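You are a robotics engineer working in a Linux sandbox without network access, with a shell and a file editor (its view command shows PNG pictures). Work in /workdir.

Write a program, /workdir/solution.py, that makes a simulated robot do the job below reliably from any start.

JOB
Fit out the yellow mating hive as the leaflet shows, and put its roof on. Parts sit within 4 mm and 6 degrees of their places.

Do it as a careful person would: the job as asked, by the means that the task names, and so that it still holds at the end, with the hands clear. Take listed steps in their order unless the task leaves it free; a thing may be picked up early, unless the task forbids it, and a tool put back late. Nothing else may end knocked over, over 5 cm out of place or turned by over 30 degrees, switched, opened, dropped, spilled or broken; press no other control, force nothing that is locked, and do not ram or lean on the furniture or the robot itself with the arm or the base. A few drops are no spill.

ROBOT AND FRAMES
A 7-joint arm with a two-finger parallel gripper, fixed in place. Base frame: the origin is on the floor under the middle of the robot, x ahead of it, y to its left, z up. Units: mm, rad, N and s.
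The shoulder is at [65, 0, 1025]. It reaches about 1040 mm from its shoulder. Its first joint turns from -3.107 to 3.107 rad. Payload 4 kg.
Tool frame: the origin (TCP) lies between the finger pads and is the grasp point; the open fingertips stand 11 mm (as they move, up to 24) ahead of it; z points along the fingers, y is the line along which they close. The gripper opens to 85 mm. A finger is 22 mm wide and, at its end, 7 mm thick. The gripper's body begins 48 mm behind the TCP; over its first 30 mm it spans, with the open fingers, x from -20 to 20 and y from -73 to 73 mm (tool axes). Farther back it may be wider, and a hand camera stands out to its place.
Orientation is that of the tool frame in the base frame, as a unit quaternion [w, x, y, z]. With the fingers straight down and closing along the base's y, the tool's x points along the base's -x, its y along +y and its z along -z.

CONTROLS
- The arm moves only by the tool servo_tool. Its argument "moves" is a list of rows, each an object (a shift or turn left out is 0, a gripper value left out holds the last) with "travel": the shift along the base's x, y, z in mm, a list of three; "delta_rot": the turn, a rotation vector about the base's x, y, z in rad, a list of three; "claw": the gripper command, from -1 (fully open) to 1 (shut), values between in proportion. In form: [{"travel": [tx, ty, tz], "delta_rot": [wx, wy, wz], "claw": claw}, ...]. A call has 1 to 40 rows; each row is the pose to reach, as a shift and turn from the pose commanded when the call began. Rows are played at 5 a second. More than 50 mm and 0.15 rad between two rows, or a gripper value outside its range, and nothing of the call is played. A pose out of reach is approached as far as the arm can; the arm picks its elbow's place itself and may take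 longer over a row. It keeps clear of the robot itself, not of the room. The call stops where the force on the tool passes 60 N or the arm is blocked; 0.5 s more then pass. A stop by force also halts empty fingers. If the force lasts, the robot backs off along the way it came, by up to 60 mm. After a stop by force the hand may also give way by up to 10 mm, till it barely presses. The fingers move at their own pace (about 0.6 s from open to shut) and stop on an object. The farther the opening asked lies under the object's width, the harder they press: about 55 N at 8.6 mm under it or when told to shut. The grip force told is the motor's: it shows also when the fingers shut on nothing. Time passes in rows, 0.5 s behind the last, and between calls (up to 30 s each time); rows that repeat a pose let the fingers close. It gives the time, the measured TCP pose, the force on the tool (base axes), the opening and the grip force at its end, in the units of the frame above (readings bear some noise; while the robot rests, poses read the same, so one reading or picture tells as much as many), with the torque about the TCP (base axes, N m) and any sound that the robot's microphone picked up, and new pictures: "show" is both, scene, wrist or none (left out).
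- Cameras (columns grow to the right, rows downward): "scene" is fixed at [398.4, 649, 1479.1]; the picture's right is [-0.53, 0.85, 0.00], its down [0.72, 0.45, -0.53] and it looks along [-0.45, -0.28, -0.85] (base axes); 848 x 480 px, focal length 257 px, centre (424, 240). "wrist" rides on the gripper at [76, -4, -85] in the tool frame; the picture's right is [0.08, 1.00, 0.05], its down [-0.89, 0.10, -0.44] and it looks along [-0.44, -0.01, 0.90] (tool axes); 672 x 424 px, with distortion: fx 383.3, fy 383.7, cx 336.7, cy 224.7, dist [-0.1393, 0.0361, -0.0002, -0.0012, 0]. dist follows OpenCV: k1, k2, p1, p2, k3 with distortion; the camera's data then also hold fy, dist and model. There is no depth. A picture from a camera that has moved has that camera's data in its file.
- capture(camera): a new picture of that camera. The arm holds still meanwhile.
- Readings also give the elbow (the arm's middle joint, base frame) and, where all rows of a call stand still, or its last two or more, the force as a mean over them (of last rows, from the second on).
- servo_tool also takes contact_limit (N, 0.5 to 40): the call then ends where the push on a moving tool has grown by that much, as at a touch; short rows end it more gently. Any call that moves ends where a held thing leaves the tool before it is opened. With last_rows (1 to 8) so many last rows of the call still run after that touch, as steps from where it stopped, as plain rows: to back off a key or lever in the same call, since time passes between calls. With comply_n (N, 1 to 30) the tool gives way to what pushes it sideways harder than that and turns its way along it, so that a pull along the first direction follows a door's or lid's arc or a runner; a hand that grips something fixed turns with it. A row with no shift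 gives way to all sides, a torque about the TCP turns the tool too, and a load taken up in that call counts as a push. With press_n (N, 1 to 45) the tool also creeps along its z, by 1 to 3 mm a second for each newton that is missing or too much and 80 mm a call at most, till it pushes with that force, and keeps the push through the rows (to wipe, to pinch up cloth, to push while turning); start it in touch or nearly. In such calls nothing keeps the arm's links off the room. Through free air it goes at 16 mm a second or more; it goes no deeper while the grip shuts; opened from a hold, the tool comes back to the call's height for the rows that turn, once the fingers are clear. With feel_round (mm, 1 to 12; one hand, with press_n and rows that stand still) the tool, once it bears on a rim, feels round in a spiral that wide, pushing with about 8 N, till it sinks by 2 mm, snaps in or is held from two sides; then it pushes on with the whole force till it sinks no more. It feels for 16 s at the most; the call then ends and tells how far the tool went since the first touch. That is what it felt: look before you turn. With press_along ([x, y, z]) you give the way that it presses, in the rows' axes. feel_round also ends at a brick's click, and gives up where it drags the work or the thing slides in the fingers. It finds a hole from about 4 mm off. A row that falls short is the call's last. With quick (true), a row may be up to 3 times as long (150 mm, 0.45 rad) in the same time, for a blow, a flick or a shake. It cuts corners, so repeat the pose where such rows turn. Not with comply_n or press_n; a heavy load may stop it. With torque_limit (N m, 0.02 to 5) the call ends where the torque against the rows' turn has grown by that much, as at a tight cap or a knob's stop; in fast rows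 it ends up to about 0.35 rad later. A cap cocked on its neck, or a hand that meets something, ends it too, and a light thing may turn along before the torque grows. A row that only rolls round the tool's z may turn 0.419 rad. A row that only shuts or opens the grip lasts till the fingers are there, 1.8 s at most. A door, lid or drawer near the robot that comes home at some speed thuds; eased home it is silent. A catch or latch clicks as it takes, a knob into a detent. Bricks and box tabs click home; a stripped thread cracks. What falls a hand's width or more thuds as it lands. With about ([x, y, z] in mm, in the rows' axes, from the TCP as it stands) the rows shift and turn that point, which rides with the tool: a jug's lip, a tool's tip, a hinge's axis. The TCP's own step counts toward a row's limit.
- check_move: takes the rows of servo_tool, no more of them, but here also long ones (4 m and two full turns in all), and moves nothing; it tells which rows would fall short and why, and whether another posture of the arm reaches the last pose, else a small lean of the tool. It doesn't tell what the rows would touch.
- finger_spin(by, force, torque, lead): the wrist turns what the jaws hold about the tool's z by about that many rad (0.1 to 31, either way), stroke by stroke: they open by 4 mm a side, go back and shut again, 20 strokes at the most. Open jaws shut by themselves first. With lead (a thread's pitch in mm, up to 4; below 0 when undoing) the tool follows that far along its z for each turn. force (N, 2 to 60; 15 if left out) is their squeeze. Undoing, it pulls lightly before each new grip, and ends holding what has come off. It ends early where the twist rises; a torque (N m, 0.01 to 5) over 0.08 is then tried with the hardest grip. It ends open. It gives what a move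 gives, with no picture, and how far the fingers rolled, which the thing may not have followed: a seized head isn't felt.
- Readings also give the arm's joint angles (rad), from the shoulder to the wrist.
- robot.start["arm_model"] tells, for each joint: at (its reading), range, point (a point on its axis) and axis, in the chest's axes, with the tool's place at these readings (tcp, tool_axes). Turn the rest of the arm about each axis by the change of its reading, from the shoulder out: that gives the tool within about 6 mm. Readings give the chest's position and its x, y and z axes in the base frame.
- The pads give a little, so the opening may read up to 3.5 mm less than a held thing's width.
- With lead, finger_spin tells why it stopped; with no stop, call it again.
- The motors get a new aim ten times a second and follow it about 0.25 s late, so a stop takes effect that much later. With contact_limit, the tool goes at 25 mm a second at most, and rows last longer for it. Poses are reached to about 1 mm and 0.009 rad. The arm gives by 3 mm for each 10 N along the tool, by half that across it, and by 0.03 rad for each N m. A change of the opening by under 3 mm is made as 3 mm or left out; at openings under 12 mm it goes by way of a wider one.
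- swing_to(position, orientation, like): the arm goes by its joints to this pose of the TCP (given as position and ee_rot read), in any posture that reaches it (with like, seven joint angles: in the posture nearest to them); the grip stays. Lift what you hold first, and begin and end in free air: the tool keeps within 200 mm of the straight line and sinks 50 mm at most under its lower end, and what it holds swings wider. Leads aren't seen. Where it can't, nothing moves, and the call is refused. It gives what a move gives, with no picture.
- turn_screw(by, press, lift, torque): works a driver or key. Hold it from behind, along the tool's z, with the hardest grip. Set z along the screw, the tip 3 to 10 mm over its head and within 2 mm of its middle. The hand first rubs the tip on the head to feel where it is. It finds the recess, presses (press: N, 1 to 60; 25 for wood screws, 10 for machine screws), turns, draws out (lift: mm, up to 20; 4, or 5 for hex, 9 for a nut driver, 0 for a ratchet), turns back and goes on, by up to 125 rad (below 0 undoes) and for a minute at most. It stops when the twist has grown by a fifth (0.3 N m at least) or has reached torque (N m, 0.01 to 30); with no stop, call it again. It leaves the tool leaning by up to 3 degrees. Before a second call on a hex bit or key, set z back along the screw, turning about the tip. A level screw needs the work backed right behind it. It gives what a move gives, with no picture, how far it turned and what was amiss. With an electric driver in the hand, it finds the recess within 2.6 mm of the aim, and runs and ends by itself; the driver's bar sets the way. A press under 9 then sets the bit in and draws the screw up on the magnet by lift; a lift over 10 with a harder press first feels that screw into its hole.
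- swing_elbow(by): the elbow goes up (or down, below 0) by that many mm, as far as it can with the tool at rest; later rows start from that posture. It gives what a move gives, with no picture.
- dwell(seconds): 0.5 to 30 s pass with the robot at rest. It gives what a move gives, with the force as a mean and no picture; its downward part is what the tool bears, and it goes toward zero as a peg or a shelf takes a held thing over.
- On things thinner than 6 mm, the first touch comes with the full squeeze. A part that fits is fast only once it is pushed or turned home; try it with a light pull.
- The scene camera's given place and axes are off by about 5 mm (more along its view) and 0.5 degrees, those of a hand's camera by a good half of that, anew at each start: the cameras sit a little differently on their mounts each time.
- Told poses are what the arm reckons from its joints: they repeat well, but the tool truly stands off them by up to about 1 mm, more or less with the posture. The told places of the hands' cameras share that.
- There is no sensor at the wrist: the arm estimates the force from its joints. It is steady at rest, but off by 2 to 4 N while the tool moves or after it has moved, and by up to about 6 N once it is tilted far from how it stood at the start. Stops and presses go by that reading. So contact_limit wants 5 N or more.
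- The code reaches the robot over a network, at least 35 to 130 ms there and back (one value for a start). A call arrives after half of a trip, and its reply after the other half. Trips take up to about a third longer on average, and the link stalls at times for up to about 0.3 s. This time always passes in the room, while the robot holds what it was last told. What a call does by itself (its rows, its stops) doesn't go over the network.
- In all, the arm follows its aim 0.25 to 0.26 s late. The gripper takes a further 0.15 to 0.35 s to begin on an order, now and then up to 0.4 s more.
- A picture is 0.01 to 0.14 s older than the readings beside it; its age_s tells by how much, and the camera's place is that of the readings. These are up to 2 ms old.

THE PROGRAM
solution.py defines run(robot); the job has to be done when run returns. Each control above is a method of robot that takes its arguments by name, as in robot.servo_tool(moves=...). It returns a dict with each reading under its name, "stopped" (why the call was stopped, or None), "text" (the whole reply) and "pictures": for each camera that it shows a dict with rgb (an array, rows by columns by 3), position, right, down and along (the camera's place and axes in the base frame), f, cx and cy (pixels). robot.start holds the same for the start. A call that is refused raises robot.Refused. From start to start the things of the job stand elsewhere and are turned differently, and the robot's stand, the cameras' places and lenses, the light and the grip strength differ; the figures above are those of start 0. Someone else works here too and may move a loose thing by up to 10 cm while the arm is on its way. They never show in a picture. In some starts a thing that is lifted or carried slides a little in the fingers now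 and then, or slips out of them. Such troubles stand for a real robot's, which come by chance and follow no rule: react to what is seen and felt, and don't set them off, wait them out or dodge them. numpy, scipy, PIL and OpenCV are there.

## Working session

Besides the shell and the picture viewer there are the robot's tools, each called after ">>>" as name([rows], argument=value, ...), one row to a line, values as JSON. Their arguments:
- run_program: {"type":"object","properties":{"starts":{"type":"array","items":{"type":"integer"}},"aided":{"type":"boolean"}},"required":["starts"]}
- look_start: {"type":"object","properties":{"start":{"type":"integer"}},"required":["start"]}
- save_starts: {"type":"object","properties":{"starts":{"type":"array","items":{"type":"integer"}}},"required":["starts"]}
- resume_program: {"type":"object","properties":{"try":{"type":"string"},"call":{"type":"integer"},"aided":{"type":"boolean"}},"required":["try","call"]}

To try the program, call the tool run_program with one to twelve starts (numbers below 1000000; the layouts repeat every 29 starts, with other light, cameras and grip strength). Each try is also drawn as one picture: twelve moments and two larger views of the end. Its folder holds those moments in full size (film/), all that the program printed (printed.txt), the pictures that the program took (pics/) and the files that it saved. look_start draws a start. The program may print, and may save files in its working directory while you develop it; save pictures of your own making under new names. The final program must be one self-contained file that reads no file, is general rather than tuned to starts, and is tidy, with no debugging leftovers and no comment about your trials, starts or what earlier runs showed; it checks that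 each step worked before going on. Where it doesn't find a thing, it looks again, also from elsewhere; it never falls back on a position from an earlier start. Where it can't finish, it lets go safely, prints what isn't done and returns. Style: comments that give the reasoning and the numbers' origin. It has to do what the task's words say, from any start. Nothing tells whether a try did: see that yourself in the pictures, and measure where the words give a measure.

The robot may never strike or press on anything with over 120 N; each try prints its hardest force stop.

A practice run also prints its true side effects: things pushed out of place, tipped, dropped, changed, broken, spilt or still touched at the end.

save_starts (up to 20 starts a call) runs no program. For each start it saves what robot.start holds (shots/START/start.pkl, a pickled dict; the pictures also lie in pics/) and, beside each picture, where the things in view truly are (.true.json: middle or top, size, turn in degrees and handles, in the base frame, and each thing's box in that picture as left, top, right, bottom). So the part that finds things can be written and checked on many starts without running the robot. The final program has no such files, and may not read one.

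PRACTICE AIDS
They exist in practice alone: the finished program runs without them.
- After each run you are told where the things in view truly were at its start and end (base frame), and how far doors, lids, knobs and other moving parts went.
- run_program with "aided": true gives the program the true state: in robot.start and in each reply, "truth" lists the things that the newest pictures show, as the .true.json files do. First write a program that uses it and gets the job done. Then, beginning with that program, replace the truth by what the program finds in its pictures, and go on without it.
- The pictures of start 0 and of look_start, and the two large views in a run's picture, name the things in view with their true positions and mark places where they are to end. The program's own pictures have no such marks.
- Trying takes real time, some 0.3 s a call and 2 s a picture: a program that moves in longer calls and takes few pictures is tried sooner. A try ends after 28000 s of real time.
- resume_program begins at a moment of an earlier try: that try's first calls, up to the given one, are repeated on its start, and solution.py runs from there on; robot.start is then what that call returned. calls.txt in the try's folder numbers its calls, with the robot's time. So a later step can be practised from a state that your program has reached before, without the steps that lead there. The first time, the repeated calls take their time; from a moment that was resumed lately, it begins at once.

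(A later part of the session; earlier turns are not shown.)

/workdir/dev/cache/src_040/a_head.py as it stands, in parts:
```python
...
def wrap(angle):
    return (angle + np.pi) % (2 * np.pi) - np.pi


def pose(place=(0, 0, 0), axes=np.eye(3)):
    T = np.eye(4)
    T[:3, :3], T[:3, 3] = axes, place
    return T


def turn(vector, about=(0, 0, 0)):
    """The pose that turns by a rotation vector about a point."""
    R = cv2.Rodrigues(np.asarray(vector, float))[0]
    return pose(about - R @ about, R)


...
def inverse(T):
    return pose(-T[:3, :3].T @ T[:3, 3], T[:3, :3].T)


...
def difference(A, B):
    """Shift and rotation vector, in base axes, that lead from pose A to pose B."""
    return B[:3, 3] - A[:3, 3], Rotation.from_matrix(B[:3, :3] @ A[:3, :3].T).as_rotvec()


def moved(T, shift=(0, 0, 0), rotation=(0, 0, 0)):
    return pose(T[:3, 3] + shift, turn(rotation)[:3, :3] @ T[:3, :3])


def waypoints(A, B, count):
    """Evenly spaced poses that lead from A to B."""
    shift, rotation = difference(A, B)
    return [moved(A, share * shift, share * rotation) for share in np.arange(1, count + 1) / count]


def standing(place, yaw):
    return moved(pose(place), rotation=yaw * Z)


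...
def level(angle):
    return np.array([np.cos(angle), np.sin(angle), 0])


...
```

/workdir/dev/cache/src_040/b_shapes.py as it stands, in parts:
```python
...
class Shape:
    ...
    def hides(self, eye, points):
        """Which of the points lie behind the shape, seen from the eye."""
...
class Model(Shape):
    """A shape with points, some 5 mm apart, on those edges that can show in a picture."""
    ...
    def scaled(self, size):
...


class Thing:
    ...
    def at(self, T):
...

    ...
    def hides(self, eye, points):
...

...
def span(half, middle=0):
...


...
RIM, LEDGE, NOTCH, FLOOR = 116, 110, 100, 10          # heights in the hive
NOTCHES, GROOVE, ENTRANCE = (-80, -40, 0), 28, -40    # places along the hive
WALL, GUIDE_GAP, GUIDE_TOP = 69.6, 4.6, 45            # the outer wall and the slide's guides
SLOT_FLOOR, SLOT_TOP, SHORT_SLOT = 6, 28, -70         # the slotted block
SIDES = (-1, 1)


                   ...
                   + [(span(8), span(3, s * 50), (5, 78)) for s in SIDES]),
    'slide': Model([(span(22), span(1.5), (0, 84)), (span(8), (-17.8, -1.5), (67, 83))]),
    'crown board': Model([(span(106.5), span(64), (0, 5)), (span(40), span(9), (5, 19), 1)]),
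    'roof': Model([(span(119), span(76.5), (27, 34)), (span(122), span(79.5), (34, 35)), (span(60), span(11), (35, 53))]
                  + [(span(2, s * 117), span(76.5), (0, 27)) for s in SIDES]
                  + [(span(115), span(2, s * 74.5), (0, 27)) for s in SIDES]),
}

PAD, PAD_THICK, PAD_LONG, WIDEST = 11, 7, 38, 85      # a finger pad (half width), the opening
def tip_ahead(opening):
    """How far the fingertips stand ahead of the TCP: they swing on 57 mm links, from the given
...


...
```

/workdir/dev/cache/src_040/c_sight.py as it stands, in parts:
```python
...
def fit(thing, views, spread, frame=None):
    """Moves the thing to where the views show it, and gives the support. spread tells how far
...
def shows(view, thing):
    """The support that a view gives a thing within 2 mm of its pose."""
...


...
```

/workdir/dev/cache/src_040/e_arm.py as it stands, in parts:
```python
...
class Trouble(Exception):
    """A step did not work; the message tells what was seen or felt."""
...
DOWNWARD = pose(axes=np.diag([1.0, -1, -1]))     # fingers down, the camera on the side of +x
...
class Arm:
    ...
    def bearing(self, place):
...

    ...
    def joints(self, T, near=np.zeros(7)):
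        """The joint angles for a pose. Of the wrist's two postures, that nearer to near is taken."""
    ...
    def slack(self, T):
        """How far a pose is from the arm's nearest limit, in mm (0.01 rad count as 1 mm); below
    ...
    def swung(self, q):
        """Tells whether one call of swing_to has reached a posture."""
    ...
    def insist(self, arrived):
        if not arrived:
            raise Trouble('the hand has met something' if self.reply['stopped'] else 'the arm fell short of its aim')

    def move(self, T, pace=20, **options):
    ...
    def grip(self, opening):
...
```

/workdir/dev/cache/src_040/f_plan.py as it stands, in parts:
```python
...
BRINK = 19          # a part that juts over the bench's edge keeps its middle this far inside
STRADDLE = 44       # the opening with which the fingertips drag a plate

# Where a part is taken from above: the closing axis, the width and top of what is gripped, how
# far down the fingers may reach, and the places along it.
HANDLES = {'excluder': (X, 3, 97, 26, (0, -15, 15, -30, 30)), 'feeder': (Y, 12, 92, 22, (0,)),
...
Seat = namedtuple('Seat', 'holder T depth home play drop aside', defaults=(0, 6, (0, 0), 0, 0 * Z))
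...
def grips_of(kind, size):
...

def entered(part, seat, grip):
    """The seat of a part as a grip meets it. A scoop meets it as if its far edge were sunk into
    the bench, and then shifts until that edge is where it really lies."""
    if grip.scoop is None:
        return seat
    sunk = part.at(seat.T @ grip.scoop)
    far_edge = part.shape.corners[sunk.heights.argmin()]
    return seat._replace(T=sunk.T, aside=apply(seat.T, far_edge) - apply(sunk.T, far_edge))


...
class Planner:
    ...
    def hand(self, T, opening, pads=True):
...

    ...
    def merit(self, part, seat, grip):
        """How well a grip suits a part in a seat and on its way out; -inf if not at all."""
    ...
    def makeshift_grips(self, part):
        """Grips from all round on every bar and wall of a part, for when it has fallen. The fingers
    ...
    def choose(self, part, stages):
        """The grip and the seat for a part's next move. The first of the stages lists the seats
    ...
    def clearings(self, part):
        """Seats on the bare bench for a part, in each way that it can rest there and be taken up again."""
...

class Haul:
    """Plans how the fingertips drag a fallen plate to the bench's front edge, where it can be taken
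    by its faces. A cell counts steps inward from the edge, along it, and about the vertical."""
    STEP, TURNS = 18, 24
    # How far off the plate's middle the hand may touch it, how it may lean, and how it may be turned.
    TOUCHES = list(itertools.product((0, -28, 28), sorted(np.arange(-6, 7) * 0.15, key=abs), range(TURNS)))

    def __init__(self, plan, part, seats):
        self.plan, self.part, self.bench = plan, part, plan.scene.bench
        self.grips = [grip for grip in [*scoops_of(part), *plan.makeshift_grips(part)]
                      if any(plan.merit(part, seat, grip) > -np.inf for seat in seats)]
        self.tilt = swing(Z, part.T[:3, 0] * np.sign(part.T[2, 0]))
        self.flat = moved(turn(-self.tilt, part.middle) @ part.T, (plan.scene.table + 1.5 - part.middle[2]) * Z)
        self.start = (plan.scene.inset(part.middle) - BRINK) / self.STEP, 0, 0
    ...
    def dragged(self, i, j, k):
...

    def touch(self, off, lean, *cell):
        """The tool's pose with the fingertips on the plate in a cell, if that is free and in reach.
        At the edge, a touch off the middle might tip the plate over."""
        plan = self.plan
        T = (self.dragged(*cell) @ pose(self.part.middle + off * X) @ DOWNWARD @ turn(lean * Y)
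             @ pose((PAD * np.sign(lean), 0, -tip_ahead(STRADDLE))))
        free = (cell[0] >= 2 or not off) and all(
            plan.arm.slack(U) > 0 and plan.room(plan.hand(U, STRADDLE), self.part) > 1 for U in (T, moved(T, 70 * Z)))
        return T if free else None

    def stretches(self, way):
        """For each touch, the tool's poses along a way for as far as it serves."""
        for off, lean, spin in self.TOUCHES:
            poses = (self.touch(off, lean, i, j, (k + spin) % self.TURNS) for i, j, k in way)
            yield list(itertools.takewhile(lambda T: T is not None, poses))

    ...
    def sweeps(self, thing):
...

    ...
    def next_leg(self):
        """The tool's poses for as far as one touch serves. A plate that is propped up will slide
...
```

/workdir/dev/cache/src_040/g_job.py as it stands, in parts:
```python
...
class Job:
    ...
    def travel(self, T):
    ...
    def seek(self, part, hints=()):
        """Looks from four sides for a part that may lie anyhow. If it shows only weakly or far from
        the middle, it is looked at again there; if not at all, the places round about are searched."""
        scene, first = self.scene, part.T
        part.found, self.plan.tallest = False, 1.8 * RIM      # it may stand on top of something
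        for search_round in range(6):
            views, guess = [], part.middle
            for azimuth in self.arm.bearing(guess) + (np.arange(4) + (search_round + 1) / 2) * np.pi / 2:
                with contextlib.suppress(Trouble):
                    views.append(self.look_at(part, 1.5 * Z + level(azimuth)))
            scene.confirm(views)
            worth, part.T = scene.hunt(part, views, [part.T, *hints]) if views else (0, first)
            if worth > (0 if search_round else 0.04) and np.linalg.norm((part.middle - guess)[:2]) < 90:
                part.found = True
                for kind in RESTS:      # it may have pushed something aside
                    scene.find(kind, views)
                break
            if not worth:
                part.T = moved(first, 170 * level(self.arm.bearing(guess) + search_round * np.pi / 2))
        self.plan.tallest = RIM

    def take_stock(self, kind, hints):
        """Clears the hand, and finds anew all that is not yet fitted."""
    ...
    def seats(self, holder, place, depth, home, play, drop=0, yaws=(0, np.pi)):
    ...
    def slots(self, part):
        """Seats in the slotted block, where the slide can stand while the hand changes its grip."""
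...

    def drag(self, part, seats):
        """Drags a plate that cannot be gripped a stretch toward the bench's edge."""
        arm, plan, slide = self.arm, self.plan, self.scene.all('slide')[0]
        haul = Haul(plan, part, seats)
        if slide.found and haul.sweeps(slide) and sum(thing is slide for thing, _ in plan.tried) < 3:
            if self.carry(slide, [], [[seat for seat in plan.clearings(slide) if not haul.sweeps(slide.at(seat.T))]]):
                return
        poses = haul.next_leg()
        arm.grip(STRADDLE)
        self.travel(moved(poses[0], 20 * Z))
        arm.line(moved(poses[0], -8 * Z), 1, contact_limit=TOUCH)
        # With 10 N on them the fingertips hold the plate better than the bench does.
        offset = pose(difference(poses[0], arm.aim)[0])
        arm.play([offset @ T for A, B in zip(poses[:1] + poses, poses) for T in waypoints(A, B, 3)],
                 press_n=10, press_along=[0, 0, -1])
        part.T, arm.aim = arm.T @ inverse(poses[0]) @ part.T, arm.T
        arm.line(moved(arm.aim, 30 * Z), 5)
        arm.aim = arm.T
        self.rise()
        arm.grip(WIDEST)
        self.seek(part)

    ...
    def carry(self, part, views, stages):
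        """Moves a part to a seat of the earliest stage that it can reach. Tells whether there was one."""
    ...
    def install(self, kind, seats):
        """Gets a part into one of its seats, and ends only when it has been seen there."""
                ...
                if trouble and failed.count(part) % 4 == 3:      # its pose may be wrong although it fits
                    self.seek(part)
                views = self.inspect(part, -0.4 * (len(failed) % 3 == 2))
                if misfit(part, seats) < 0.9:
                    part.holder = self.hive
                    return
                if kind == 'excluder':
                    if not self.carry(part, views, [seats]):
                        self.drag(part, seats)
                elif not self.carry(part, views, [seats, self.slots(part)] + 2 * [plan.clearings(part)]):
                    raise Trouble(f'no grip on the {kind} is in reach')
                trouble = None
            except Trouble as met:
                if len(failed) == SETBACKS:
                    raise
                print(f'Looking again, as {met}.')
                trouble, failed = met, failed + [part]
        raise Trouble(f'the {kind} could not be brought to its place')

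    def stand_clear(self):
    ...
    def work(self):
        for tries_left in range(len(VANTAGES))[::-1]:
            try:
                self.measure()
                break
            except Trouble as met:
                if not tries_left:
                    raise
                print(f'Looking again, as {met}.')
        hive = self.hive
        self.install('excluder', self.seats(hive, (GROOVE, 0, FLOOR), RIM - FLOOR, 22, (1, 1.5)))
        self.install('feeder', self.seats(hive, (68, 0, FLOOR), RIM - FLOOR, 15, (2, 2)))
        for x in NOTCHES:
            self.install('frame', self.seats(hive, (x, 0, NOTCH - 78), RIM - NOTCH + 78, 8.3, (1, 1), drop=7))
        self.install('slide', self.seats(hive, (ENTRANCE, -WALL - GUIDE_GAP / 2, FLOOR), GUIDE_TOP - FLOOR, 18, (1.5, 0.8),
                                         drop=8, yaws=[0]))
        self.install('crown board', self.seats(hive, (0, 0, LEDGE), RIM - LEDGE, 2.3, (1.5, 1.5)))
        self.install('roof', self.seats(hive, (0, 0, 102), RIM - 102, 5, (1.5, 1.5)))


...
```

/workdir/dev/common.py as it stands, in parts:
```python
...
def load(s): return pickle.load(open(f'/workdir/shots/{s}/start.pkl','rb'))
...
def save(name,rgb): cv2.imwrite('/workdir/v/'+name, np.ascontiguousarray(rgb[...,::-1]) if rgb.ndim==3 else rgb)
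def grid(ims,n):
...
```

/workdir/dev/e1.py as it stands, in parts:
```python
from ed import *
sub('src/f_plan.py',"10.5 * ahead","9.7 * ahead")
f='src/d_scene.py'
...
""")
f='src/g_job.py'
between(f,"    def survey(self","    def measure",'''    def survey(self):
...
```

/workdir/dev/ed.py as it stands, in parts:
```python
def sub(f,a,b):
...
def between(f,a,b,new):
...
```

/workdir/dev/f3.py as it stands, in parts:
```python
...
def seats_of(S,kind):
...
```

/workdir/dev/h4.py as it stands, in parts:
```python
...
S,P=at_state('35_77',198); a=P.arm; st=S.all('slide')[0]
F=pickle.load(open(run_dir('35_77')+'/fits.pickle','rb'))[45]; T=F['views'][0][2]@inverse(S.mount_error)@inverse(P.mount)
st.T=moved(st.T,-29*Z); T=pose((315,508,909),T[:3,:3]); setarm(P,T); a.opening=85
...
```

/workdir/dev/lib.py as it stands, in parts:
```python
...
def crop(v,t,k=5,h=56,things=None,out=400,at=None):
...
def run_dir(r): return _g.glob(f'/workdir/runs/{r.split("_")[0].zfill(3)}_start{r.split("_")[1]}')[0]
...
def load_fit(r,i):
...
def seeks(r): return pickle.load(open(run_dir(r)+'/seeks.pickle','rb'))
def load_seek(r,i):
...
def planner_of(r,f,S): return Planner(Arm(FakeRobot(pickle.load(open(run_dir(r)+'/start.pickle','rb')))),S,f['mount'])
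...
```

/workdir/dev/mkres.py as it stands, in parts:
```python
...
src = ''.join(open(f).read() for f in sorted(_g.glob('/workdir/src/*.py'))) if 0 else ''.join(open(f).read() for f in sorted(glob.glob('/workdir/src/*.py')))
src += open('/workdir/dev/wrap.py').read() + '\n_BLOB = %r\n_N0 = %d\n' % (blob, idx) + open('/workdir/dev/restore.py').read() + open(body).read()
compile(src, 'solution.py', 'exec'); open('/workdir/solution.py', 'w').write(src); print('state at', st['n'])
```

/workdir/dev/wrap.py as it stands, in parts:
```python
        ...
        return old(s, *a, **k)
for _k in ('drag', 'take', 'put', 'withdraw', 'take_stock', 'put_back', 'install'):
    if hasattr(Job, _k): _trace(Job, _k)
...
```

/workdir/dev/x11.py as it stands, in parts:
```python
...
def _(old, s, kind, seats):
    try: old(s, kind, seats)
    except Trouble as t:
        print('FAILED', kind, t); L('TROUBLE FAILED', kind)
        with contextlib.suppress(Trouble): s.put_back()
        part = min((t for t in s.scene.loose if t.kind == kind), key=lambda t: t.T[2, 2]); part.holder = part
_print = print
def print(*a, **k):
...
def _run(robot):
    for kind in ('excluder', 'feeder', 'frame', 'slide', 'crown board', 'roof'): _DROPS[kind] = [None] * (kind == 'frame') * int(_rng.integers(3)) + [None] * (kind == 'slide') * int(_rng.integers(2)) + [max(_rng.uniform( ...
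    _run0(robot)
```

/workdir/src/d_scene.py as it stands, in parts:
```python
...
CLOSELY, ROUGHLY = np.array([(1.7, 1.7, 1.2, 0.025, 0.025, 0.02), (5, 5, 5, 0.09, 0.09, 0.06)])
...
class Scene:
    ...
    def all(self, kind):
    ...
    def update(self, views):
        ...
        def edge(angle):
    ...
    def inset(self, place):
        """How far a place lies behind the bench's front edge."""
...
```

```bash
cd /workdir/dev; export OMP_NUM_THREADS=1; python - <<'E'
from ed import *
sub('src/e_arm.py',"""        if not arrived:
            raise Trouble('the hand has met something' if self.reply['stopped'] else 'the arm fell short of its aim')
""","""        if arrived:
            return
        if self.reply['stopped']:
            raise Trouble('the hand has met something')
        # An elbow that has drifted to the mast would bar all further rows, so it is swung back.
        q = self.angles + wrap(self.joints(self.T, self.angles) - self.angles)
        self.swung(np.clip(q, 0.1 - self.limits, self.limits - 0.1))
        raise Trouble('the arm fell short of its aim')
""")
between('src/b_shapes.py',"    'roof': Model(","}\n\nPAD","""    'roof': Model([(span(119), span(76.5), (27, 34)), (span(122), span(79.5), (34, 35)), (span(60), span(11), (35, 53))]
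                  + [box for s in SIDES for wall, z in ((4, (0, EAVES)), (12, (EAVES, 27)))
                     for box in (((s * 119, s * (119 - wall)), span(76.5), z),
                                 (span(119 - wall), (s * 76.5, s * (76.5 - wall)), z))]),
""")
sub('src/b_shapes.py',"""SIDES = (-1, 1)
""","""EAVES = 14                                            # how far the roof comes down over the rim
SIDES = (-1, 1)
""")
sub('src/g_job.py',"(0, 0, 102), RIM - 102, 5","(0, 0, RIM - EAVES), EAVES, 5")
sub('src/g_job.py',"""                part.T = moved(first, 170 * level(self.arm.bearing(guess) + search_round * np.pi / 2))
        self.plan""","""                part.T = moved(first, 170 * level(self.arm.bearing(guess) + search_round * np.pi / 2))
        else:
            part.T = first
        self.plan""")
between('src/g_job.py',"    def drag(self, part, seats):","        self.travel(moved(poses[0], 20 * Z))",'''    def haul(self, plate, seats):
        """Drags a plate that cannot be gripped a stretch toward the bench's edge."""
        plan, slide = self.plan, self.scene.all('slide')[0]
        haul = Haul(plan, plate, seats)
        if slide.found and haul.sweeps(slide) and sum(thing is slide for thing, _ in plan.tried) < 3:
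            if self.carry(slide, [], [[seat for seat in plan.clearings(slide) if not haul.sweeps(slide.at(seat.T))]]):
                return
        self.drag(plate, haul.next_leg(), STRADDLE)

    def drag(self, part, poses, opening):
        """Sets the fingertips on a part, draws it along the tool's poses, and finds it again."""
        arm = self.arm
        arm.grip(opening)
''')
sub('src/g_job.py',"hold the plate better than","hold the part better than")
sub('src/g_job.py',"press_n=10, press_along=[0, 0, -1])","press_n=10, press_along=[0, 0, -1], contact_limit=30)")
sub('src/g_job.py',"""                        self.drag(part, seats)
""","""                        self.haul(part, seats)
""")
sub('src/g_job.py',"""                    raise Trouble(f'no grip on the {kind} is in reach')
""","""                    self.drag(part, plan.way_out(part), PINCH)
""")
sub('src/f_plan.py',"STRADDLE = 44       # the opening with which the fingertips drag a plate","STRADDLE, PINCH = 44, 12      # the openings with which the fingertips drag the excluder, and other parts")
sub('src/f_plan.py','''def entered(part, seat, grip):''','''def on_tiptoe(opening, lean):
    """The tool's pose with its fingertips on the origin."""
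    return DOWNWARD @ turn(lean * Y) @ pose((PAD * np.sign(lean), 0, -tip_ahead(opening)))


def entered(part, seat, grip):''')
between('src/f_plan.py',"        plan = self.plan\n        T = (self.dragged(*cell)","    def stretches",'''        T = self.dragged(*cell) @ pose(self.part.middle + off * X) @ on_tiptoe(STRADDLE, lean)
        return T if (cell[0] >= 2 or not off) and self.plan.can_touch(self.part, T, STRADDLE) else None

''')
sub('src/f_plan.py',"sorted(np.arange(-6, 7) * 0.15, key=abs), range(TURNS)","LEANS, range(TURNS)")
sub('src/f_plan.py',"\n# Where a part is taken from above","LEANS = sorted(np.arange(-6, 7) * 0.15, key=abs)      # how the hand may lean for that\n\n# Where a part is taken from above")
sub('src/f_plan.py','''> 15]


class Haul:''','''> 15]

    def can_touch(self, part, T, opening):
        return all(self.arm.slack(U) > 0 and self.room(self.hand(U, opening), part) > 1 for U in (T, moved(T, 70 * Z)))

    def way_out(self, part):
        """The tool's poses for dragging a part out of a tight spot, by the shortest straight way to
        where it can be gripped even if it arrives a little short."""
        grips = [*grips_of(part.kind, self.scene.size), *self.makeshift_grips(part)]
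        column = part.middle + np.arange(120, -60, -1)[:, None] * Z
        top, room = column[part.hides(column[0], column).argmax()], min(self.room(part, part), 0) - 2
        for length, yaw, azimuth in itertools.product((25, 45, 70, 100, 140), (0, -0.6, 0.6), np.arange(12) * np.pi / 6):
            way = [pose(top), *waypoints(pose(top), standing(top + length * level(azimuth), yaw), length // 10)]
            twins = [part.at(T @ pose(-top) @ part.T) for T in way]
            if self.scene.inset(twins[-1].middle) < 40 or any(self.room(twin, part) < room for twin in twins):
                continue
            if all(any(self.merit(part, Seat(None, twin.T), grip) > 0 for grip in grips) for twin in twins[-2:]):
                for lean, spin in itertools.product(LEANS, np.arange(24) * np.pi / 12):
                    poses = [T @ turn(spin * Z) @ on_tiptoe(PINCH, lean) for T in way]
                    if all(self.can_touch(part, T, PINCH) for T in poses):
                        return poses
        raise Trouble(f'the {part.kind} can be neither gripped nor dragged to a better place')


class Haul:''')
sub('dev/wrap.py',"for _k in ('drag',","for _k in ('drag',")
E
cat > i7.py <<'E'
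from g6 import *
for r,i in (('41_1',11),('41_111',5)):
    f,S,t,V=load_seek(r,i); P=planner_of(r,f,S); t.found=True; t0=time.time()
    try: W=P.way_out(t)
    except Trouble as e: print(e,time.time()-t0); continue
    print(len(W),difference(W[0],W[-1]),W[0][:3,2],time.time()-t0); t.T=W[-1]@inverse(W[0])@t.T
    J=Job.__new__(Job); J.scene=S; J.plan=P
    fin=J.seats(J.hive,(ENTRANCE,-WALL-GUIDE_GAP/2,FLOOR),GUIDE_TOP-FLOOR,18,(1.5,.8),drop=8,yaws=[0])
    g,seat=P.choose(t,[fin,J.slots(t)]+2*[P.clearings(t)]); print(g and (g.cost,seat.holder and seat.holder.kind))
f,S,t,V=load_seek('41_1',16); P=planner_of('41_1',f,S); t.found=True; print([shows(v,t) for v in V]); save('a.png',grid([crop(v,t,3,140,out=500) for v in V[:2]],2))
fin=seats_of(S,'roof')
for _ in range(4):
    g,seat=P.choose(t,[fin]+2*[P.clearings(t)]); print(g and (g.T[:3,3],g.width,g.cost,seat.T[2,2]))
    if not g or seat.holder: break
    t.T=seat.T
E
python i7.py
```

```text
3 (array([-12.5 ,  21.65,   0.  ]), array([ 0. ,  0. , -0.6])) [ 0.  0. -1.] 5.383049726486206
(np.float64(63.60613345617477), None)
5 (array([-38.97, -22.5 ,   0.  ]), array([0., 0., 0.])) [ 0.  0. -1.] 11.353137016296387
(np.float64(0.0), None)
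[np.float64(0.5894611677237441), np.float64(0.6516841752371448), np.float64(0.5861947400003272), np.float64(0.6207214873200728)]
(array([116.61,  27.67,  -9.  ]), np.float64(3.986744007764642), np.float64(80.36457771340702), np.float64(0.08768357839015435))
(array([ 0.  ,  0.  , 60.88]), np.float64(21.92709204270553), np.float64(0.0), np.float64(1.0))
```

View /workdir/v/a.png

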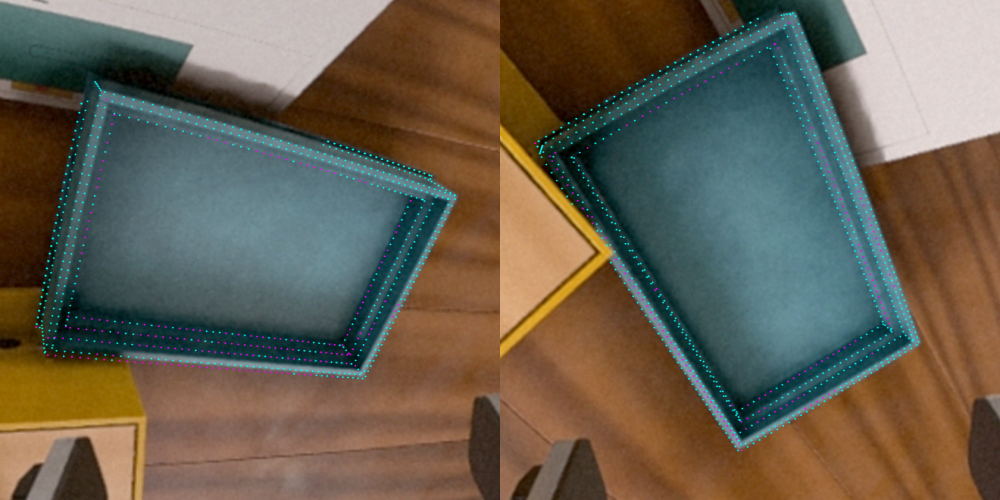

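```bash
cd /workdir/dev; export OMP_NUM_THREADS=1; cat > b3.py <<'E'
def body(job):
    hive = job.hive; job.scene.all('slide')[0].found = True
    job.install('slide', job.seats(hive, (ENTRANCE, -WALL - GUIDE_GAP / 2, FLOOR), GUIDE_TOP - FLOOR, 18, (1.5, 0.8), drop=8, yaws=[0])); print('OK')
E
cat > b4.py <<'E'
def body(job):
    job.install('roof', job.seats(job.hive, (0, 0, 102), RIM - 102, 5, (1.5, 1.5))); print('OK'); job.stand_clear()
E
python -c "
from lib import *
print(seeks('41_1')[10]['n'],seeks('41_1')[15]['n'],seeks('41_111')[5]['n'])"; N=$(python -c "
from lib import *
print(seeks('41_111')[5]['n'])"); python mkres.py 41_111 $N b3.py
```

```text
575 851 428
state at 428
```

>>> resume_program(try="041_start111", call=428, aided=true)

```text
start 111: the program ran to its end; ended at 1527 s after 180 calls; force stops 0; side effects: none; picture: runs/043_start111/film.png
truly, at the start (base frame, mm): hive body middle [422.0, 496.0, 785.0], turned 149.0 degrees; wax frame middle [77.0, 581.0, 792.0], turned 150.0 degrees; wax frame middle [122.0, 555.0, 792.0], turned 150.0 degrees; wax frame middle [167.0, 529.0, 792.0], turned 150.0 degrees; queen excluder middle [11.0, 658.0, 781.0], turned -32.0 degrees; entrance slide middle [273.0, 418.0, 733.0], turned 92.0 degrees; fondant feeder middle [592.0, 134.0, 773.0], turned -144.0 degrees; crown board middle [440.0, 265.0, 739.0], turned -51.0 degrees; hive roof middle [669.0, 364.0, 755.0], turned -63.0 degrees
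truly, at the end (base frame, mm): hive body middle [422.0, 498.0, 785.0], turned 150.0 degrees; wax frame middle [448.0, 466.0, 792.0], turned 150.0 degrees; wax frame middle [416.0, 486.0, 792.0], turned -30.0 degrees; wax frame middle [481.0, 448.0, 792.0], turned 150.0 degrees; queen excluder middle [392.0, 499.0, 785.0], turned 150.0 degrees; entrance slide middle [486.0, 533.0, 779.0], turned 150.0 degrees; fondant feeder middle [359.0, 518.0, 783.0], turned -30.0 degrees; crown board middle [432.0, 258.0, 739.0], turned -51.0 degrees; hive roof middle [669.0, 364.0, 755.0], turned -63.0 degrees; mating hive leaflet middle [528.0, 744.0, 853.0], turned -39.0 degrees; frame stand middle [125.0, 552.0, 779.0], turned -29.0 degrees
OK
```

```bash
cd /workdir/dev; export OMP_NUM_THREADS=1; ./lg.sh 043; python mkres.py 41_1 575 b3.py
```

```text
== 111 |sl DRAG hunt0(.12 o44 T75 e1 T76) DRAG hunt1(.13 o42 T76 e1 T76) DRAG hunt2(.12 o47 T76 e1 T76) DRAG hunt3(.18 o3 T75 e1 T76) >N(29+66) -0 >b 1 >h -1 END real 482 cpu 131 calls 608
state at 575
```

>>> resume_program(try="041_start1", call=575, aided=true)

```text
start 1: the program ran to its end; ended at 2248 s after 320 calls; force stops 1, the hardest at 60 N; side effects: none; picture: runs/044_start1/film.png
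truly, at the start (base frame, mm): hive body middle [510.0, 257.0, 796.0], turned 123.0 degrees; wax frame middle [291.0, 443.0, 804.0], turned 119.0 degrees; wax frame middle [318.0, 395.0, 804.0], turned 119.0 degrees; wax frame middle [345.0, 347.0, 804.0], turned 119.0 degrees; queen excluder middle [365.0, 574.0, 792.0], turned -88.0 degrees; entrance slide middle [183.0, 483.0, 741.0], turned -157.0 degrees; fondant feeder middle [835.0, -249.0, 784.0], turned 155.0 degrees; crown board middle [589.0, -74.0, 747.0], turned -59.0 degrees; hive roof middle [780.0, 34.0, 764.0], turned 20.0 degrees; frame stand middle [318.0, 395.0, 790.0], turned -61.0 degrees; mating hive leaflet middle [753.0, 445.0, 879.0], turned -62.0 degrees
truly, at the end (base frame, mm): hive body middle [510.0, 257.0, 796.0], turned 123.0 degrees; wax frame middle [497.0, 248.0, 803.0], turned 123.0 degrees; queen excluder middle [482.0, 271.0, 796.0], turned -57.0 degrees; entrance slide middle [298.0, 441.0, 758.0], turned -131.0 degrees; fondant feeder middle [459.0, 305.0, 794.0], turned -56.0 degrees; crown board middle [589.0, -74.0, 747.0], turned -59.0 degrees; hive roof middle [775.0, 58.0, 764.0], turned 10.0 degrees; frame stand middle [318.0, 395.0, 790.0], turned -61.0 degrees; slotted block middle [323.0, 572.0, 752.0], turned -88.0 degrees; mating hive leaflet middle [753.0, 445.0, 879.0], turned -62.0 degrees
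Looking again, as the fingers shut to 18.1 mm on the slide.
Looking again, as the fingers shut to 18.1 mm on the slide.
Looking again, as the fingers shut to 18.1 mm on the slide.
Looking again, as the fingers shut to 18.1 mm on the slide.
Looking again, as the fingers shut to 18.1 mm on the slide.
Looking again, as the fingers shut to 18.1 mm on the slide.
Looking again, as the fingers shut to 18.1 mm on the slide.
Looking again, as the fingers shut to 18.1 mm on the slide.
Looking again, as the fingers shut to 18.1 mm on the slide.
CRASH
```

```bash
cd /workdir/dev; export OMP_NUM_THREADS=1; ./lg.sh 044; python mkres.py 41_1 851 b4.py
```

```text
== 1 |sl DRAG hunt0(.16 o2 T90 e1 T90) >N(-28+38) !!the fingers shut to 18.1 mm on the slide!! >N(56+-9) !!the fingers shut to 18.1 mm on the slide!! >N(36+-3) !!the fingers shut to 18.1 mm on the slide!! hunt1(.16 o0 T90 e0 T90) >N(0+37) !!the fingers shut to 18.1 mm on the slide!! >N(-26+29) !!the fingers shut to 18.1 mm on the slide!! >N(-13+38) !!the fingers shut to 18.1 mm on the slide!! >N(-40+29) !!the fingers shut to 18.1 mm on the slide!! hunt2(.17 o1 T91 e1 T90) >N(17+37) !!the fingers shut to 18.1 mm on the slide!! >N(18+38) !!the fingers shut to 18.1 mm on the slide!! >N(6+37) !!the fingers shut to 18.1 mm on the slide!! END real 626 cpu 140 calls 895
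state at 851
```

>>> resume_program(try="041_start1", call=851, aided=true)

```text
start 1: the program ran to its end; ended at 2316 s after 74 calls; force stops 0; side effects: none; picture: runs/045_start1/film.png
truly, at the start (base frame, mm): hive body middle [510.0, 257.0, 796.0], turned 123.0 degrees; wax frame middle [291.0, 443.0, 804.0], turned 119.0 degrees; wax frame middle [318.0, 395.0, 804.0], turned 119.0 degrees; wax frame middle [345.0, 347.0, 804.0], turned 119.0 degrees; queen excluder middle [365.0, 574.0, 792.0], turned -88.0 degrees; entrance slide middle [183.0, 483.0, 741.0], turned -157.0 degrees; fondant feeder middle [835.0, -249.0, 784.0], turned 155.0 degrees; crown board middle [589.0, -74.0, 747.0], turned -59.0 degrees; hive roof middle [780.0, 34.0, 764.0], turned 20.0 degrees; frame stand middle [318.0, 395.0, 790.0], turned -61.0 degrees; mating hive leaflet middle [753.0, 445.0, 879.0], turned -62.0 degrees
truly, at the end (base frame, mm): hive body middle [509.0, 258.0, 796.0], turned 123.0 degrees; entrance slide middle [313.0, 418.0, 758.0], turned -113.0 degrees; hive roof middle [497.0, 249.0, 866.0], turned 123.0 degrees; frame stand middle [318.0, 395.0, 790.0], turned -61.0 degrees; mating hive leaflet middle [755.0, 446.0, 879.0], turned -62.0 degrees; slotted block middle [323.0, 572.0, 752.0], turned -88.0 degrees
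OK
```

```bash
cd /workdir/dev; ./lg.sh 045
```

```text
== 1 |ro >N(26+5) -0 >h -0 END real 159 cpu 36 calls 925
```

```bash
cd /workdir/dev; export OMP_NUM_THREADS=1; grep -A7 '^DRAG' ../runs/043_start111/log.txt | grep 'play\|DRAG' | cut -c1-190; cat > i8.py <<'E'
from g6 import *
L=[]
for r in ('40_105','40_106','40_107','40_108','40_110','40_112','40_113','40_115','40_116'):
    F=pickle.load(open(run_dir(r)+'/fits.pickle','rb'))
    L+=[load_fit(r,i) for i,f in enumerate(F) if f['kind']=='slide' and len(f['views'])==3 and f['T'][2,1]<.5]
for z in ((67,83),(66,84),(65,83),(64,82)):
    M=Model([(span(22), span(1.5), (0, 84)), (span(8), (-17.8, -1.5), z)]); R=[]
    for f,S,t,V in L: t.shape=M.scaled(S.size); t.T=f['T']; R.append(fit(t,V,CLOSELY))
    print(z,len(R),np.mean(R))
E
python i8.py
```

```text
DRAG slide cpu 14
   #437 t1036 play [ 310.  438.  786.] e [ 0.1  0.2 -0.1] [-1.1 -2.6 -3.2] F [0.2, 0.4, -1.1] w 12.0
   #438 t1041 play [ 311.  438.  770.] e [  0.4   0.2  11.7] [-2.2 -5.2 -3.2] F [-0.4, 0.8, -0.2] w 12.0 stopped in row 22: TOUCH
   #439 t1045 play [ 272.  414.  758.] e [  0.9  -0.5 -12.4] [ 0.   0.   0.5] F [1.5, -0.4, 0.5] w 12.0
   #440 t1047 play [ 271.  415.  787.] e [-0.7  0.3 -0.5] [ 0.  0.  0.] F [0.4, 0.8, -1.7] w 12.0
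   #441 t1052 play [ 271.  414.  884.] e [-0.1 -0.4 -0.3] [-0.8  1.8 -0. ] F [1.3, 0.6, -1.7] w 12.0
DRAG slide cpu 44
   #459 t1117 play [ 308.  441.  786.] e [-0.2  0.5 -0.4] [-1.   1.7  0. ] F [0.7, 0.2, -1.9] w 11.6
   #460 t1122 play [ 308.  441.  770.] e [  0.1   0.5  11.2] [-2.7  0.7  0. ] F [-0.1, 0.1, -0.8] w 11.6 stopped in row 23: TOUCH
   #461 t1126 play [ 268.  418.  756.] e [ -0.9  -0.1 -13.6] [-2.7  0.7  0. ] F [-0.2, 0.1, -1.1] w 11.6
   #462 t1128 play [ 269.  418.  786.] e [ 0.7  0.7  0.2] [ 1.7  1.  -0. ] F [0.9, 0.8, -2.1] w 11.6
   #463 t1133 play [ 269.  418.  885.] e [-0.2 -0.5  0.2] [ 0.  0.  0.] F [-1.3, 0.4, -0.5] w 11.6
DRAG slide cpu 74
   #482 t1203 play [ 305.  439.  786.] e [ 0.1 -0.5 -0.1] [-0.3 -4.5  0.5] F [0.8, 1.3, -1.6] w 12.4
   #483 t1208 play [ 306.  440.  770.] e [  0.6   0.5  12.2] [-0.3 -4.5  0.5] F [1.1, 0.3, 0.3] w 12.4 stopped in row 22: TOUCH
   #484 t1212 play [ 266.  416.  754.] e [ -0.3  -0.2 -16.2] [ 1.8  0.8  0.5] F [0.2, -0.4, -1.6] w 12.4
   #485 t1214 play [ 267.  416.  784.] e [ 0.9 -0.1  0.1] [ 0.   0.  -1.8] F [0.5, 1.5, -1.4] w 12.4
   #486 t1218 play [ 266.  416.  885.] e [-0.5  0.   0.6] [-0.  -0.   1.8] F [0.8, 0.7, -1.5] w 12.4
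DRAG slide cpu 103
   #504 t1284 play [ 304.  444.  786.] e [-0.7  0.3 -0.4] [ 1.  -1.7  1.8] F [0.2, 0.5, -0.6] w 12.0
   #505 t1289 play [ 304.  444.  770.] e [  0.    0.6  11.3] [ 2.  -3.5  1.8] F [0.8, 1.8, -0.2] w 12.0 stopped in row 23: TOUCH
   #506 t1293 play [ 285.  411.  768.] e [ 3.2  6.5 -1.6] [ 19.9 -18.5   2.8] F [2.7, 6.7, 11.2] w 12.0
   #507 t1295 play [ 281.  405.  790.] e [-3.8 -6.6 -7.4] [-17.9  15.   -1. ] F [0.3, 0.3, -1.2] w 12.0
   #508 t1299 play [ 281.  406.  884.] e [ 0.   0.9 -0.1] [ 0.  0.  0.] F [-0.1, 1.2, -0.8] w 12.0
(67, 83) 11 0.7128812986401525
(66, 84) 11 0.7003674911447368
(65, 83) 11 0.7010752561446564
(64, 82) 11 0.6385942125047815
```

```bash
cd /workdir/dev; export OMP_NUM_THREADS=1; grep -c "65.8" ../src/b_shapes.py; python - <<'E'
from ed import *
sub('src/b_shapes.py',"(67, 83))","(65.8, 83.4))")
sub('src/f_plan.py',"""        \"\"\"The tool's poses for dragging a part out of a tight spot, by the shortest straight way to
        where it can be gripped even if it arrives a little short.\"\"\"""","""        \"\"\"The tool's poses for dragging a part out of a tight spot, by a short straight way to where it
        can be gripped. The choice varies, as the fingertips may slide off a slope in some directions.\"\"\"""")
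sub('src/f_plan.py',"""        for length, yaw, azimuth in itertools.product((25, 45, 70, 100, 140), (0, -0.6, 0.6), np.arange(12) * np.pi / 6):
""","""        drags = itertools.product((25, 45, 70, 100, 140), (0, -0.6, 0.6), np.arange(12) * np.pi / 6)
        for length, yaw, azimuth in sorted(drags, key=lambda drag: drag[0] * self.scene.random.uniform(1, 3)):
""")
sub('dev/x11.py',"""    for kind in ('excluder', 'feeder', 'frame', 'slide', 'crown board', 'roof'): _DROPS[kind] = [None] * (kind == 'frame') * int(_rng.integers(3)) + [None] * (kind == 'slide') * int(_rng.integers(2)) + [max(_rng.uniform(-0.2, 1), 0) ** 1.5 * 260 + 1]
""","""    d = lambda: max(_rng.uniform(-0.3, 1), 0) ** 1.5 * 260 + 1
    _DROPS.update({'slide': [d(), None, d()], 'frame': [None] * int(_rng.integers(3)) + [d()], ('roof', 'crown board', 'feeder')[_rng.integers(3)]: [d()]})
""")
sub('dev/x11.py',"part = min((t for t in s.scene.loose if t.kind == kind), key=lambda t: t.T[2, 2]); part.holder = part","raise")
E
cd ..; ./build.sh dev/x11.py; cp -r src dev/cache/src_046
```

```text
0
```

>>> run_program(starts=[0,2,4,6,7,9,10,11], aided=true)

```text
start 0: the program ran to its end; ended at 2419 s after 881 calls; force stops 0; side effects: nuc slide on the floor; picture: runs/046_start0/film.png
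truly, at the start (base frame, mm): hive body middle [354.0, 497.0, 800.0], turned -60.0 degrees; wax frame middle [109.0, 611.0, 808.0], turned 155.0 degrees; wax frame middle [158.0, 589.0, 808.0], turned 155.0 degrees; wax frame middle [206.0, 567.0, 808.0], turned 155.0 degrees; queen excluder middle [137.0, 821.0, 796.0], turned -35.0 degrees; entrance slide middle [-52.0, 607.0, 747.0], turned 53.0 degrees; fondant feeder middle [688.0, 114.0, 788.0], turned -15.0 degrees; crown board middle [518.0, 184.0, 753.0], turned 140.0 degrees; hive roof middle [609.0, 362.0, 769.0], turned -38.0 degrees; frame stand middle [158.0, 589.0, 794.0], turned -25.0 degrees
truly, at the end (base frame, mm): hive body middle [353.0, 498.0, 800.0], turned -60.0 degrees; wax frame middle [365.0, 506.0, 807.0], turned 120.0 degrees; wax frame middle [345.0, 539.0, 807.0], turned 120.0 degrees; wax frame middle [326.0, 573.0, 807.0], turned 120.0 degrees; queen excluder middle [379.0, 482.0, 800.0], turned -60.0 degrees; entrance slide middle [-41.0, 316.0, 13.0], turned -171.0 degrees; fondant feeder middle [399.0, 449.0, 798.0], turned 120.0 degrees; crown board middle [518.0, 184.0, 753.0], turned 140.0 degrees; hive roof middle [609.0, 362.0, 769.0], turned -38.0 degrees; frame stand middle [158.0, 589.0, 794.0], turned -25.0 degrees; slotted block middle [113.0, 787.0, 757.0], turned -34.0 degrees
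FAILED slide the slide was not found
Not done, as the slide was not found. Still to be fitted: slide, crown board, roof.

start 2: the program ran to its end; ended at 3640 s after 1241 calls; force stops 0; side effects: nuc slide on the floor; picture: runs/046_start2/film.png
truly, at the start (base frame, mm): hive body middle [300.0, 349.0, 798.0], turned 40.0 degrees; wax frame middle [135.0, 539.0, 805.0], turned 126.0 degrees; wax frame middle [166.0, 495.0, 805.0], turned 126.0 degrees; wax frame middle [198.0, 452.0, 805.0], turned 126.0 degrees; queen excluder middle [116.0, 743.0, 794.0], turned -57.0 degrees; entrance slide middle [-37.0, 580.0, 744.0], turned -131.0 degrees; fondant feeder middle [640.0, -11.0, 786.0], turned -145.0 degrees; crown board middle [495.0, 151.0, 750.0], turned -72.0 degrees; hive roof middle [680.0, 297.0, 767.0], turned 139.0 degrees; frame stand middle [166.0, 495.0, 792.0], turned -54.0 degrees
truly, at the end (base frame, mm): hive body middle [297.0, 346.0, 798.0], turned 40.0 degrees; wax frame middle [288.0, 357.0, 805.0], turned 40.0 degrees; wax frame middle [258.0, 332.0, 805.0], turned -140.0 degrees; wax frame middle [227.0, 307.0, 805.0], turned 40.0 degrees; queen excluder middle [309.0, 375.0, 798.0], turned 40.0 degrees; entrance slide middle [-259.0, -81.0, 4.0], turned -165.0 degrees; fondant feeder middle [338.0, 400.0, 796.0], turned -140.0 degrees; crown board middle [495.0, 151.0, 750.0], turned -72.0 degrees; hive roof middle [680.0, 297.0, 767.0], turned 139.0 degrees; slotted block middle [81.0, 721.0, 755.0], turned -57.0 degrees; frame stand middle [166.0, 495.0, 792.0], turned -54.0 degrees
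FAILED slide the slide was not found
Not done, as the slide was not found. Still to be fitted: slide, crown board, roof.

start 4: the program ran to its end; ended at 3399 s after 1081 calls; force stops 0; side effects: none; picture: runs/046_start4/film.png
truly, at the start (base frame, mm): hive body middle [592.0, 181.0, 793.0], turned -11.0 degrees; wax frame middle [426.0, 473.0, 801.0], turned 91.0 degrees; wax frame middle [427.0, 421.0, 801.0], turned 91.0 degrees; wax frame middle [428.0, 370.0, 801.0], turned 91.0 degrees; queen excluder middle [497.0, 615.0, 790.0], turned -63.0 degrees; entrance slide middle [614.0, 461.0, 742.0], turned -12.0 degrees; fondant feeder middle [540.0, -251.0, 782.0], turned 9.0 degrees; crown board middle [525.0, -79.0, 748.0], turned -80.0 degrees; hive roof middle [750.0, -119.0, 764.0], turned -57.0 degrees
truly, at the end (base frame, mm): hive body middle [592.0, 181.0, 793.0], turned -11.0 degrees; wax frame middle [595.0, 195.0, 801.0], turned 169.0 degrees; wax frame middle [521.0, 209.0, 801.0], turned -10.0 degrees; wax frame middle [558.0, 202.0, 801.0], turned 169.0 degrees; queen excluder middle [620.0, 189.0, 794.0], turned -11.0 degrees; entrance slide middle [500.0, 473.0, 758.0], turned -16.0 degrees; fondant feeder middle [658.0, 184.0, 792.0], turned -11.0 degrees; crown board middle [525.0, -79.0, 748.0], turned -80.0 degrees; hive roof middle [750.0, -119.0, 764.0], turned -57.0 degrees; frame stand middle [432.0, 430.0, 788.0], turned -86.0 degrees; slotted block middle [461.0, 599.0, 752.0], turned -63.0 degrees; mating hive leaflet middle [843.0, 315.0, 871.0], turned -72.0 degrees
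FAILED slide the slide could not be brought to its place
Not done, as the slide could not be brought to its place. Still to be fitted: slide, crown board, roof.

start 6: the program ran to its end; ended at 1592 s after 682 calls; force stops 0; side effects: none; picture: runs/046_start6/film.png
truly, at the start (base frame, mm): hive body middle [373.0, 601.0, 804.0], turned 118.0 degrees; wax frame middle [154.0, 552.0, 811.0], turned 115.0 degrees; wax frame middle [176.0, 504.0, 811.0], turned 115.0 degrees; wax frame middle [199.0, 456.0, 811.0], turned 115.0 degrees; queen excluder middle [98.0, 813.0, 800.0], turned -42.0 degrees; entrance slide middle [258.0, 754.0, 751.0], turned -122.0 degrees; fondant feeder middle [605.0, 73.0, 792.0], turned 180.0 degrees; crown board middle [445.0, 204.0, 757.0], turned -50.0 degrees; hive roof middle [569.0, 415.0, 773.0], turned -135.0 degrees; frame stand middle [176.0, 504.0, 798.0], turned -65.0 degrees
truly, at the end (base frame, mm): hive body middle [373.0, 600.0, 804.0], turned 118.0 degrees; entrance slide middle [448.0, 597.0, 798.0], turned 118.0 degrees; hive roof middle [361.0, 593.0, 872.0], turned 118.0 degrees; frame stand middle [174.0, 502.0, 798.0], turned -67.0 degrees; mating hive leaflet middle [637.0, 689.0, 885.0], turned -47.0 degrees
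The hive is fitted out and has its roof on.

start 7: the program ran to its end; ended at 2554 s after 1135 calls; force stops 0; side effects: none; picture: runs/046_start7/film.png
truly, at the start (base frame, mm): hive body middle [519.0, 289.0, 795.0], turned 162.0 degrees; wax frame middle [295.0, 546.0, 802.0], turned 118.0 degrees; wax frame middle [319.0, 499.0, 802.0], turned 118.0 degrees; wax frame middle [344.0, 452.0, 802.0], turned 118.0 degrees; queen excluder middle [253.0, 630.0, 791.0], turned -54.0 degrees; entrance slide middle [171.0, 667.0, 742.0], turned 101.0 degrees; fondant feeder middle [641.0, -163.0, 783.0], turned -148.0 degrees; crown board middle [499.0, 33.0, 748.0], turned -67.0 degrees; hive roof middle [801.0, 65.0, 764.0], turned -1.0 degrees; frame stand middle [319.0, 499.0, 789.0], turned -62.0 degrees
truly, at the end (base frame, mm): hive body middle [520.0, 289.0, 795.0], turned 162.0 degrees; wax frame middle [516.0, 275.0, 802.0], turned 162.0 degrees; queen excluder middle [490.0, 283.0, 795.0], turned -18.0 degrees; entrance slide middle [512.0, 659.0, 742.0], turned 150.0 degrees; fondant feeder middle [453.0, 296.0, 793.0], turned -18.0 degrees; hive roof middle [801.0, 65.0, 764.0], turned -1.0 degrees; frame stand middle [318.0, 499.0, 789.0], turned -62.0 degrees; slotted block middle [220.0, 606.0, 752.0], turned -54.0 degrees; mating hive leaflet middle [729.0, 501.0, 870.0], turned -58.0 degrees
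FAILED slide the slide can be neither gripped nor dragged to a better place
Not done, as the slide can be neither gripped nor dragged to a better place. Still to be fitted: slide, crown board, roof.

start 9: the program ran to its end; ended at 1590 s after 660 calls; force stops 0; side effects: none; picture: runs/046_start9/film.png
truly, at the start (base frame, mm): hive body middle [532.0, 378.0, 803.0], turned -130.0 degrees; wax frame middle [288.0, 507.0, 811.0], turned 142.0 degrees; wax frame middle [328.0, 475.0, 811.0], turned 142.0 degrees; wax frame middle [369.0, 443.0, 811.0], turned 142.0 degrees; queen excluder middle [247.0, 669.0, 800.0], turned -48.0 degrees; entrance slide middle [327.0, 780.0, 752.0], turned 108.0 degrees; fondant feeder middle [722.0, -55.0, 792.0], turned -78.0 degrees; crown board middle [587.0, 142.0, 758.0], turned -67.0 degrees; hive roof middle [795.0, 155.0, 774.0], turned -53.0 degrees; frame stand middle [328.0, 475.0, 798.0], turned -38.0 degrees
truly, at the end (base frame, mm): hive body middle [533.0, 379.0, 803.0], turned -130.0 degrees; entrance slide middle [510.0, 448.0, 797.0], turned -130.0 degrees; hive roof middle [544.0, 371.0, 869.0], turned 50.0 degrees; frame stand middle [328.0, 475.0, 798.0], turned -38.0 degrees; mating hive leaflet middle [773.0, 554.0, 893.0], turned -52.0 degrees
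The hive is fitted out and has its roof on.

start 10: the program ran to its end; ended at 1186 s after 547 calls; force stops 0; side effects: none; picture: runs/046_start10/film.png
truly, at the start (base frame, mm): hive body middle [439.0, 344.0, 792.0], turned -58.0 degrees; wax frame middle [175.0, 434.0, 800.0], turned 119.0 degrees; wax frame middle [200.0, 388.0, 800.0], turned 119.0 degrees; wax frame middle [226.0, 341.0, 800.0], turned 119.0 degrees; queen excluder middle [162.0, 724.0, 788.0], turned -29.0 degrees; entrance slide middle [100.0, 575.0, 741.0], turned -11.0 degrees; fondant feeder middle [517.0, -176.0, 780.0], turned -106.0 degrees; crown board middle [475.0, 37.0, 745.0], turned -60.0 degrees; hive roof middle [711.0, 135.0, 761.0], turned 116.0 degrees; frame stand middle [200.0, 388.0, 786.0], turned -61.0 degrees; mating hive leaflet middle [650.0, 568.0, 879.0], turned -59.0 degrees
truly, at the end (base frame, mm): hive body middle [439.0, 345.0, 792.0], turned -58.0 degrees; entrance slide middle [365.0, 343.0, 786.0], turned -58.0 degrees; hive roof middle [452.0, 352.0, 860.0], turned 122.0 degrees; frame stand middle [200.0, 388.0, 786.0], turned -61.0 degrees; mating hive leaflet middle [650.0, 568.0, 879.0], turned -59.0 degrees
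The hive is fitted out and has its roof on.

start 11: the program ran to its end; ended at 3102 s after 1133 calls; force stops 0; side effects: nuc slide on the floor; picture: runs/046_start11/film.png
truly, at the start (base frame, mm): hive body middle [418.0, 238.0, 793.0], turned -58.0 degrees; wax frame middle [336.0, 535.0, 801.0], turned 149.0 degrees; wax frame middle [380.0, 508.0, 801.0], turned 149.0 degrees; wax frame middle [424.0, 481.0, 801.0], turned 149.0 degrees; queen excluder middle [255.0, 618.0, 790.0], turned -35.0 degrees; entrance slide middle [195.0, 707.0, 742.0], turned 164.0 degrees; fondant feeder middle [767.0, -41.0, 782.0], turned 108.0 degrees; crown board middle [636.0, 76.0, 748.0], turned -33.0 degrees; hive roof middle [598.0, 386.0, 764.0], turned -50.0 degrees; frame stand middle [380.0, 508.0, 788.0], turned -31.0 degrees
truly, at the end (base frame, mm): hive body middle [418.0, 238.0, 793.0], turned -58.0 degrees; wax frame middle [430.0, 245.0, 801.0], turned -58.0 degrees; wax frame middle [410.0, 278.0, 801.0], turned 122.0 degrees; wax frame middle [390.0, 310.0, 801.0], turned 122.0 degrees; queen excluder middle [443.0, 223.0, 794.0], turned -58.0 degrees; entrance slide middle [462.0, 36.0, 8.0], turned 80.0 degrees; fondant feeder middle [464.0, 190.0, 792.0], turned -58.0 degrees; crown board middle [628.0, 81.0, 748.0], turned -33.0 degrees; hive roof middle [598.0, 386.0, 764.0], turned -50.0 degrees; frame stand middle [380.0, 508.0, 788.0], turned -31.0 degrees; slotted block middle [231.0, 587.0, 752.0], turned -35.0 degrees
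FAILED slide the slide was not found
Not done, as the slide was not found. Still to be fitted: slide, crown board, roof.
```

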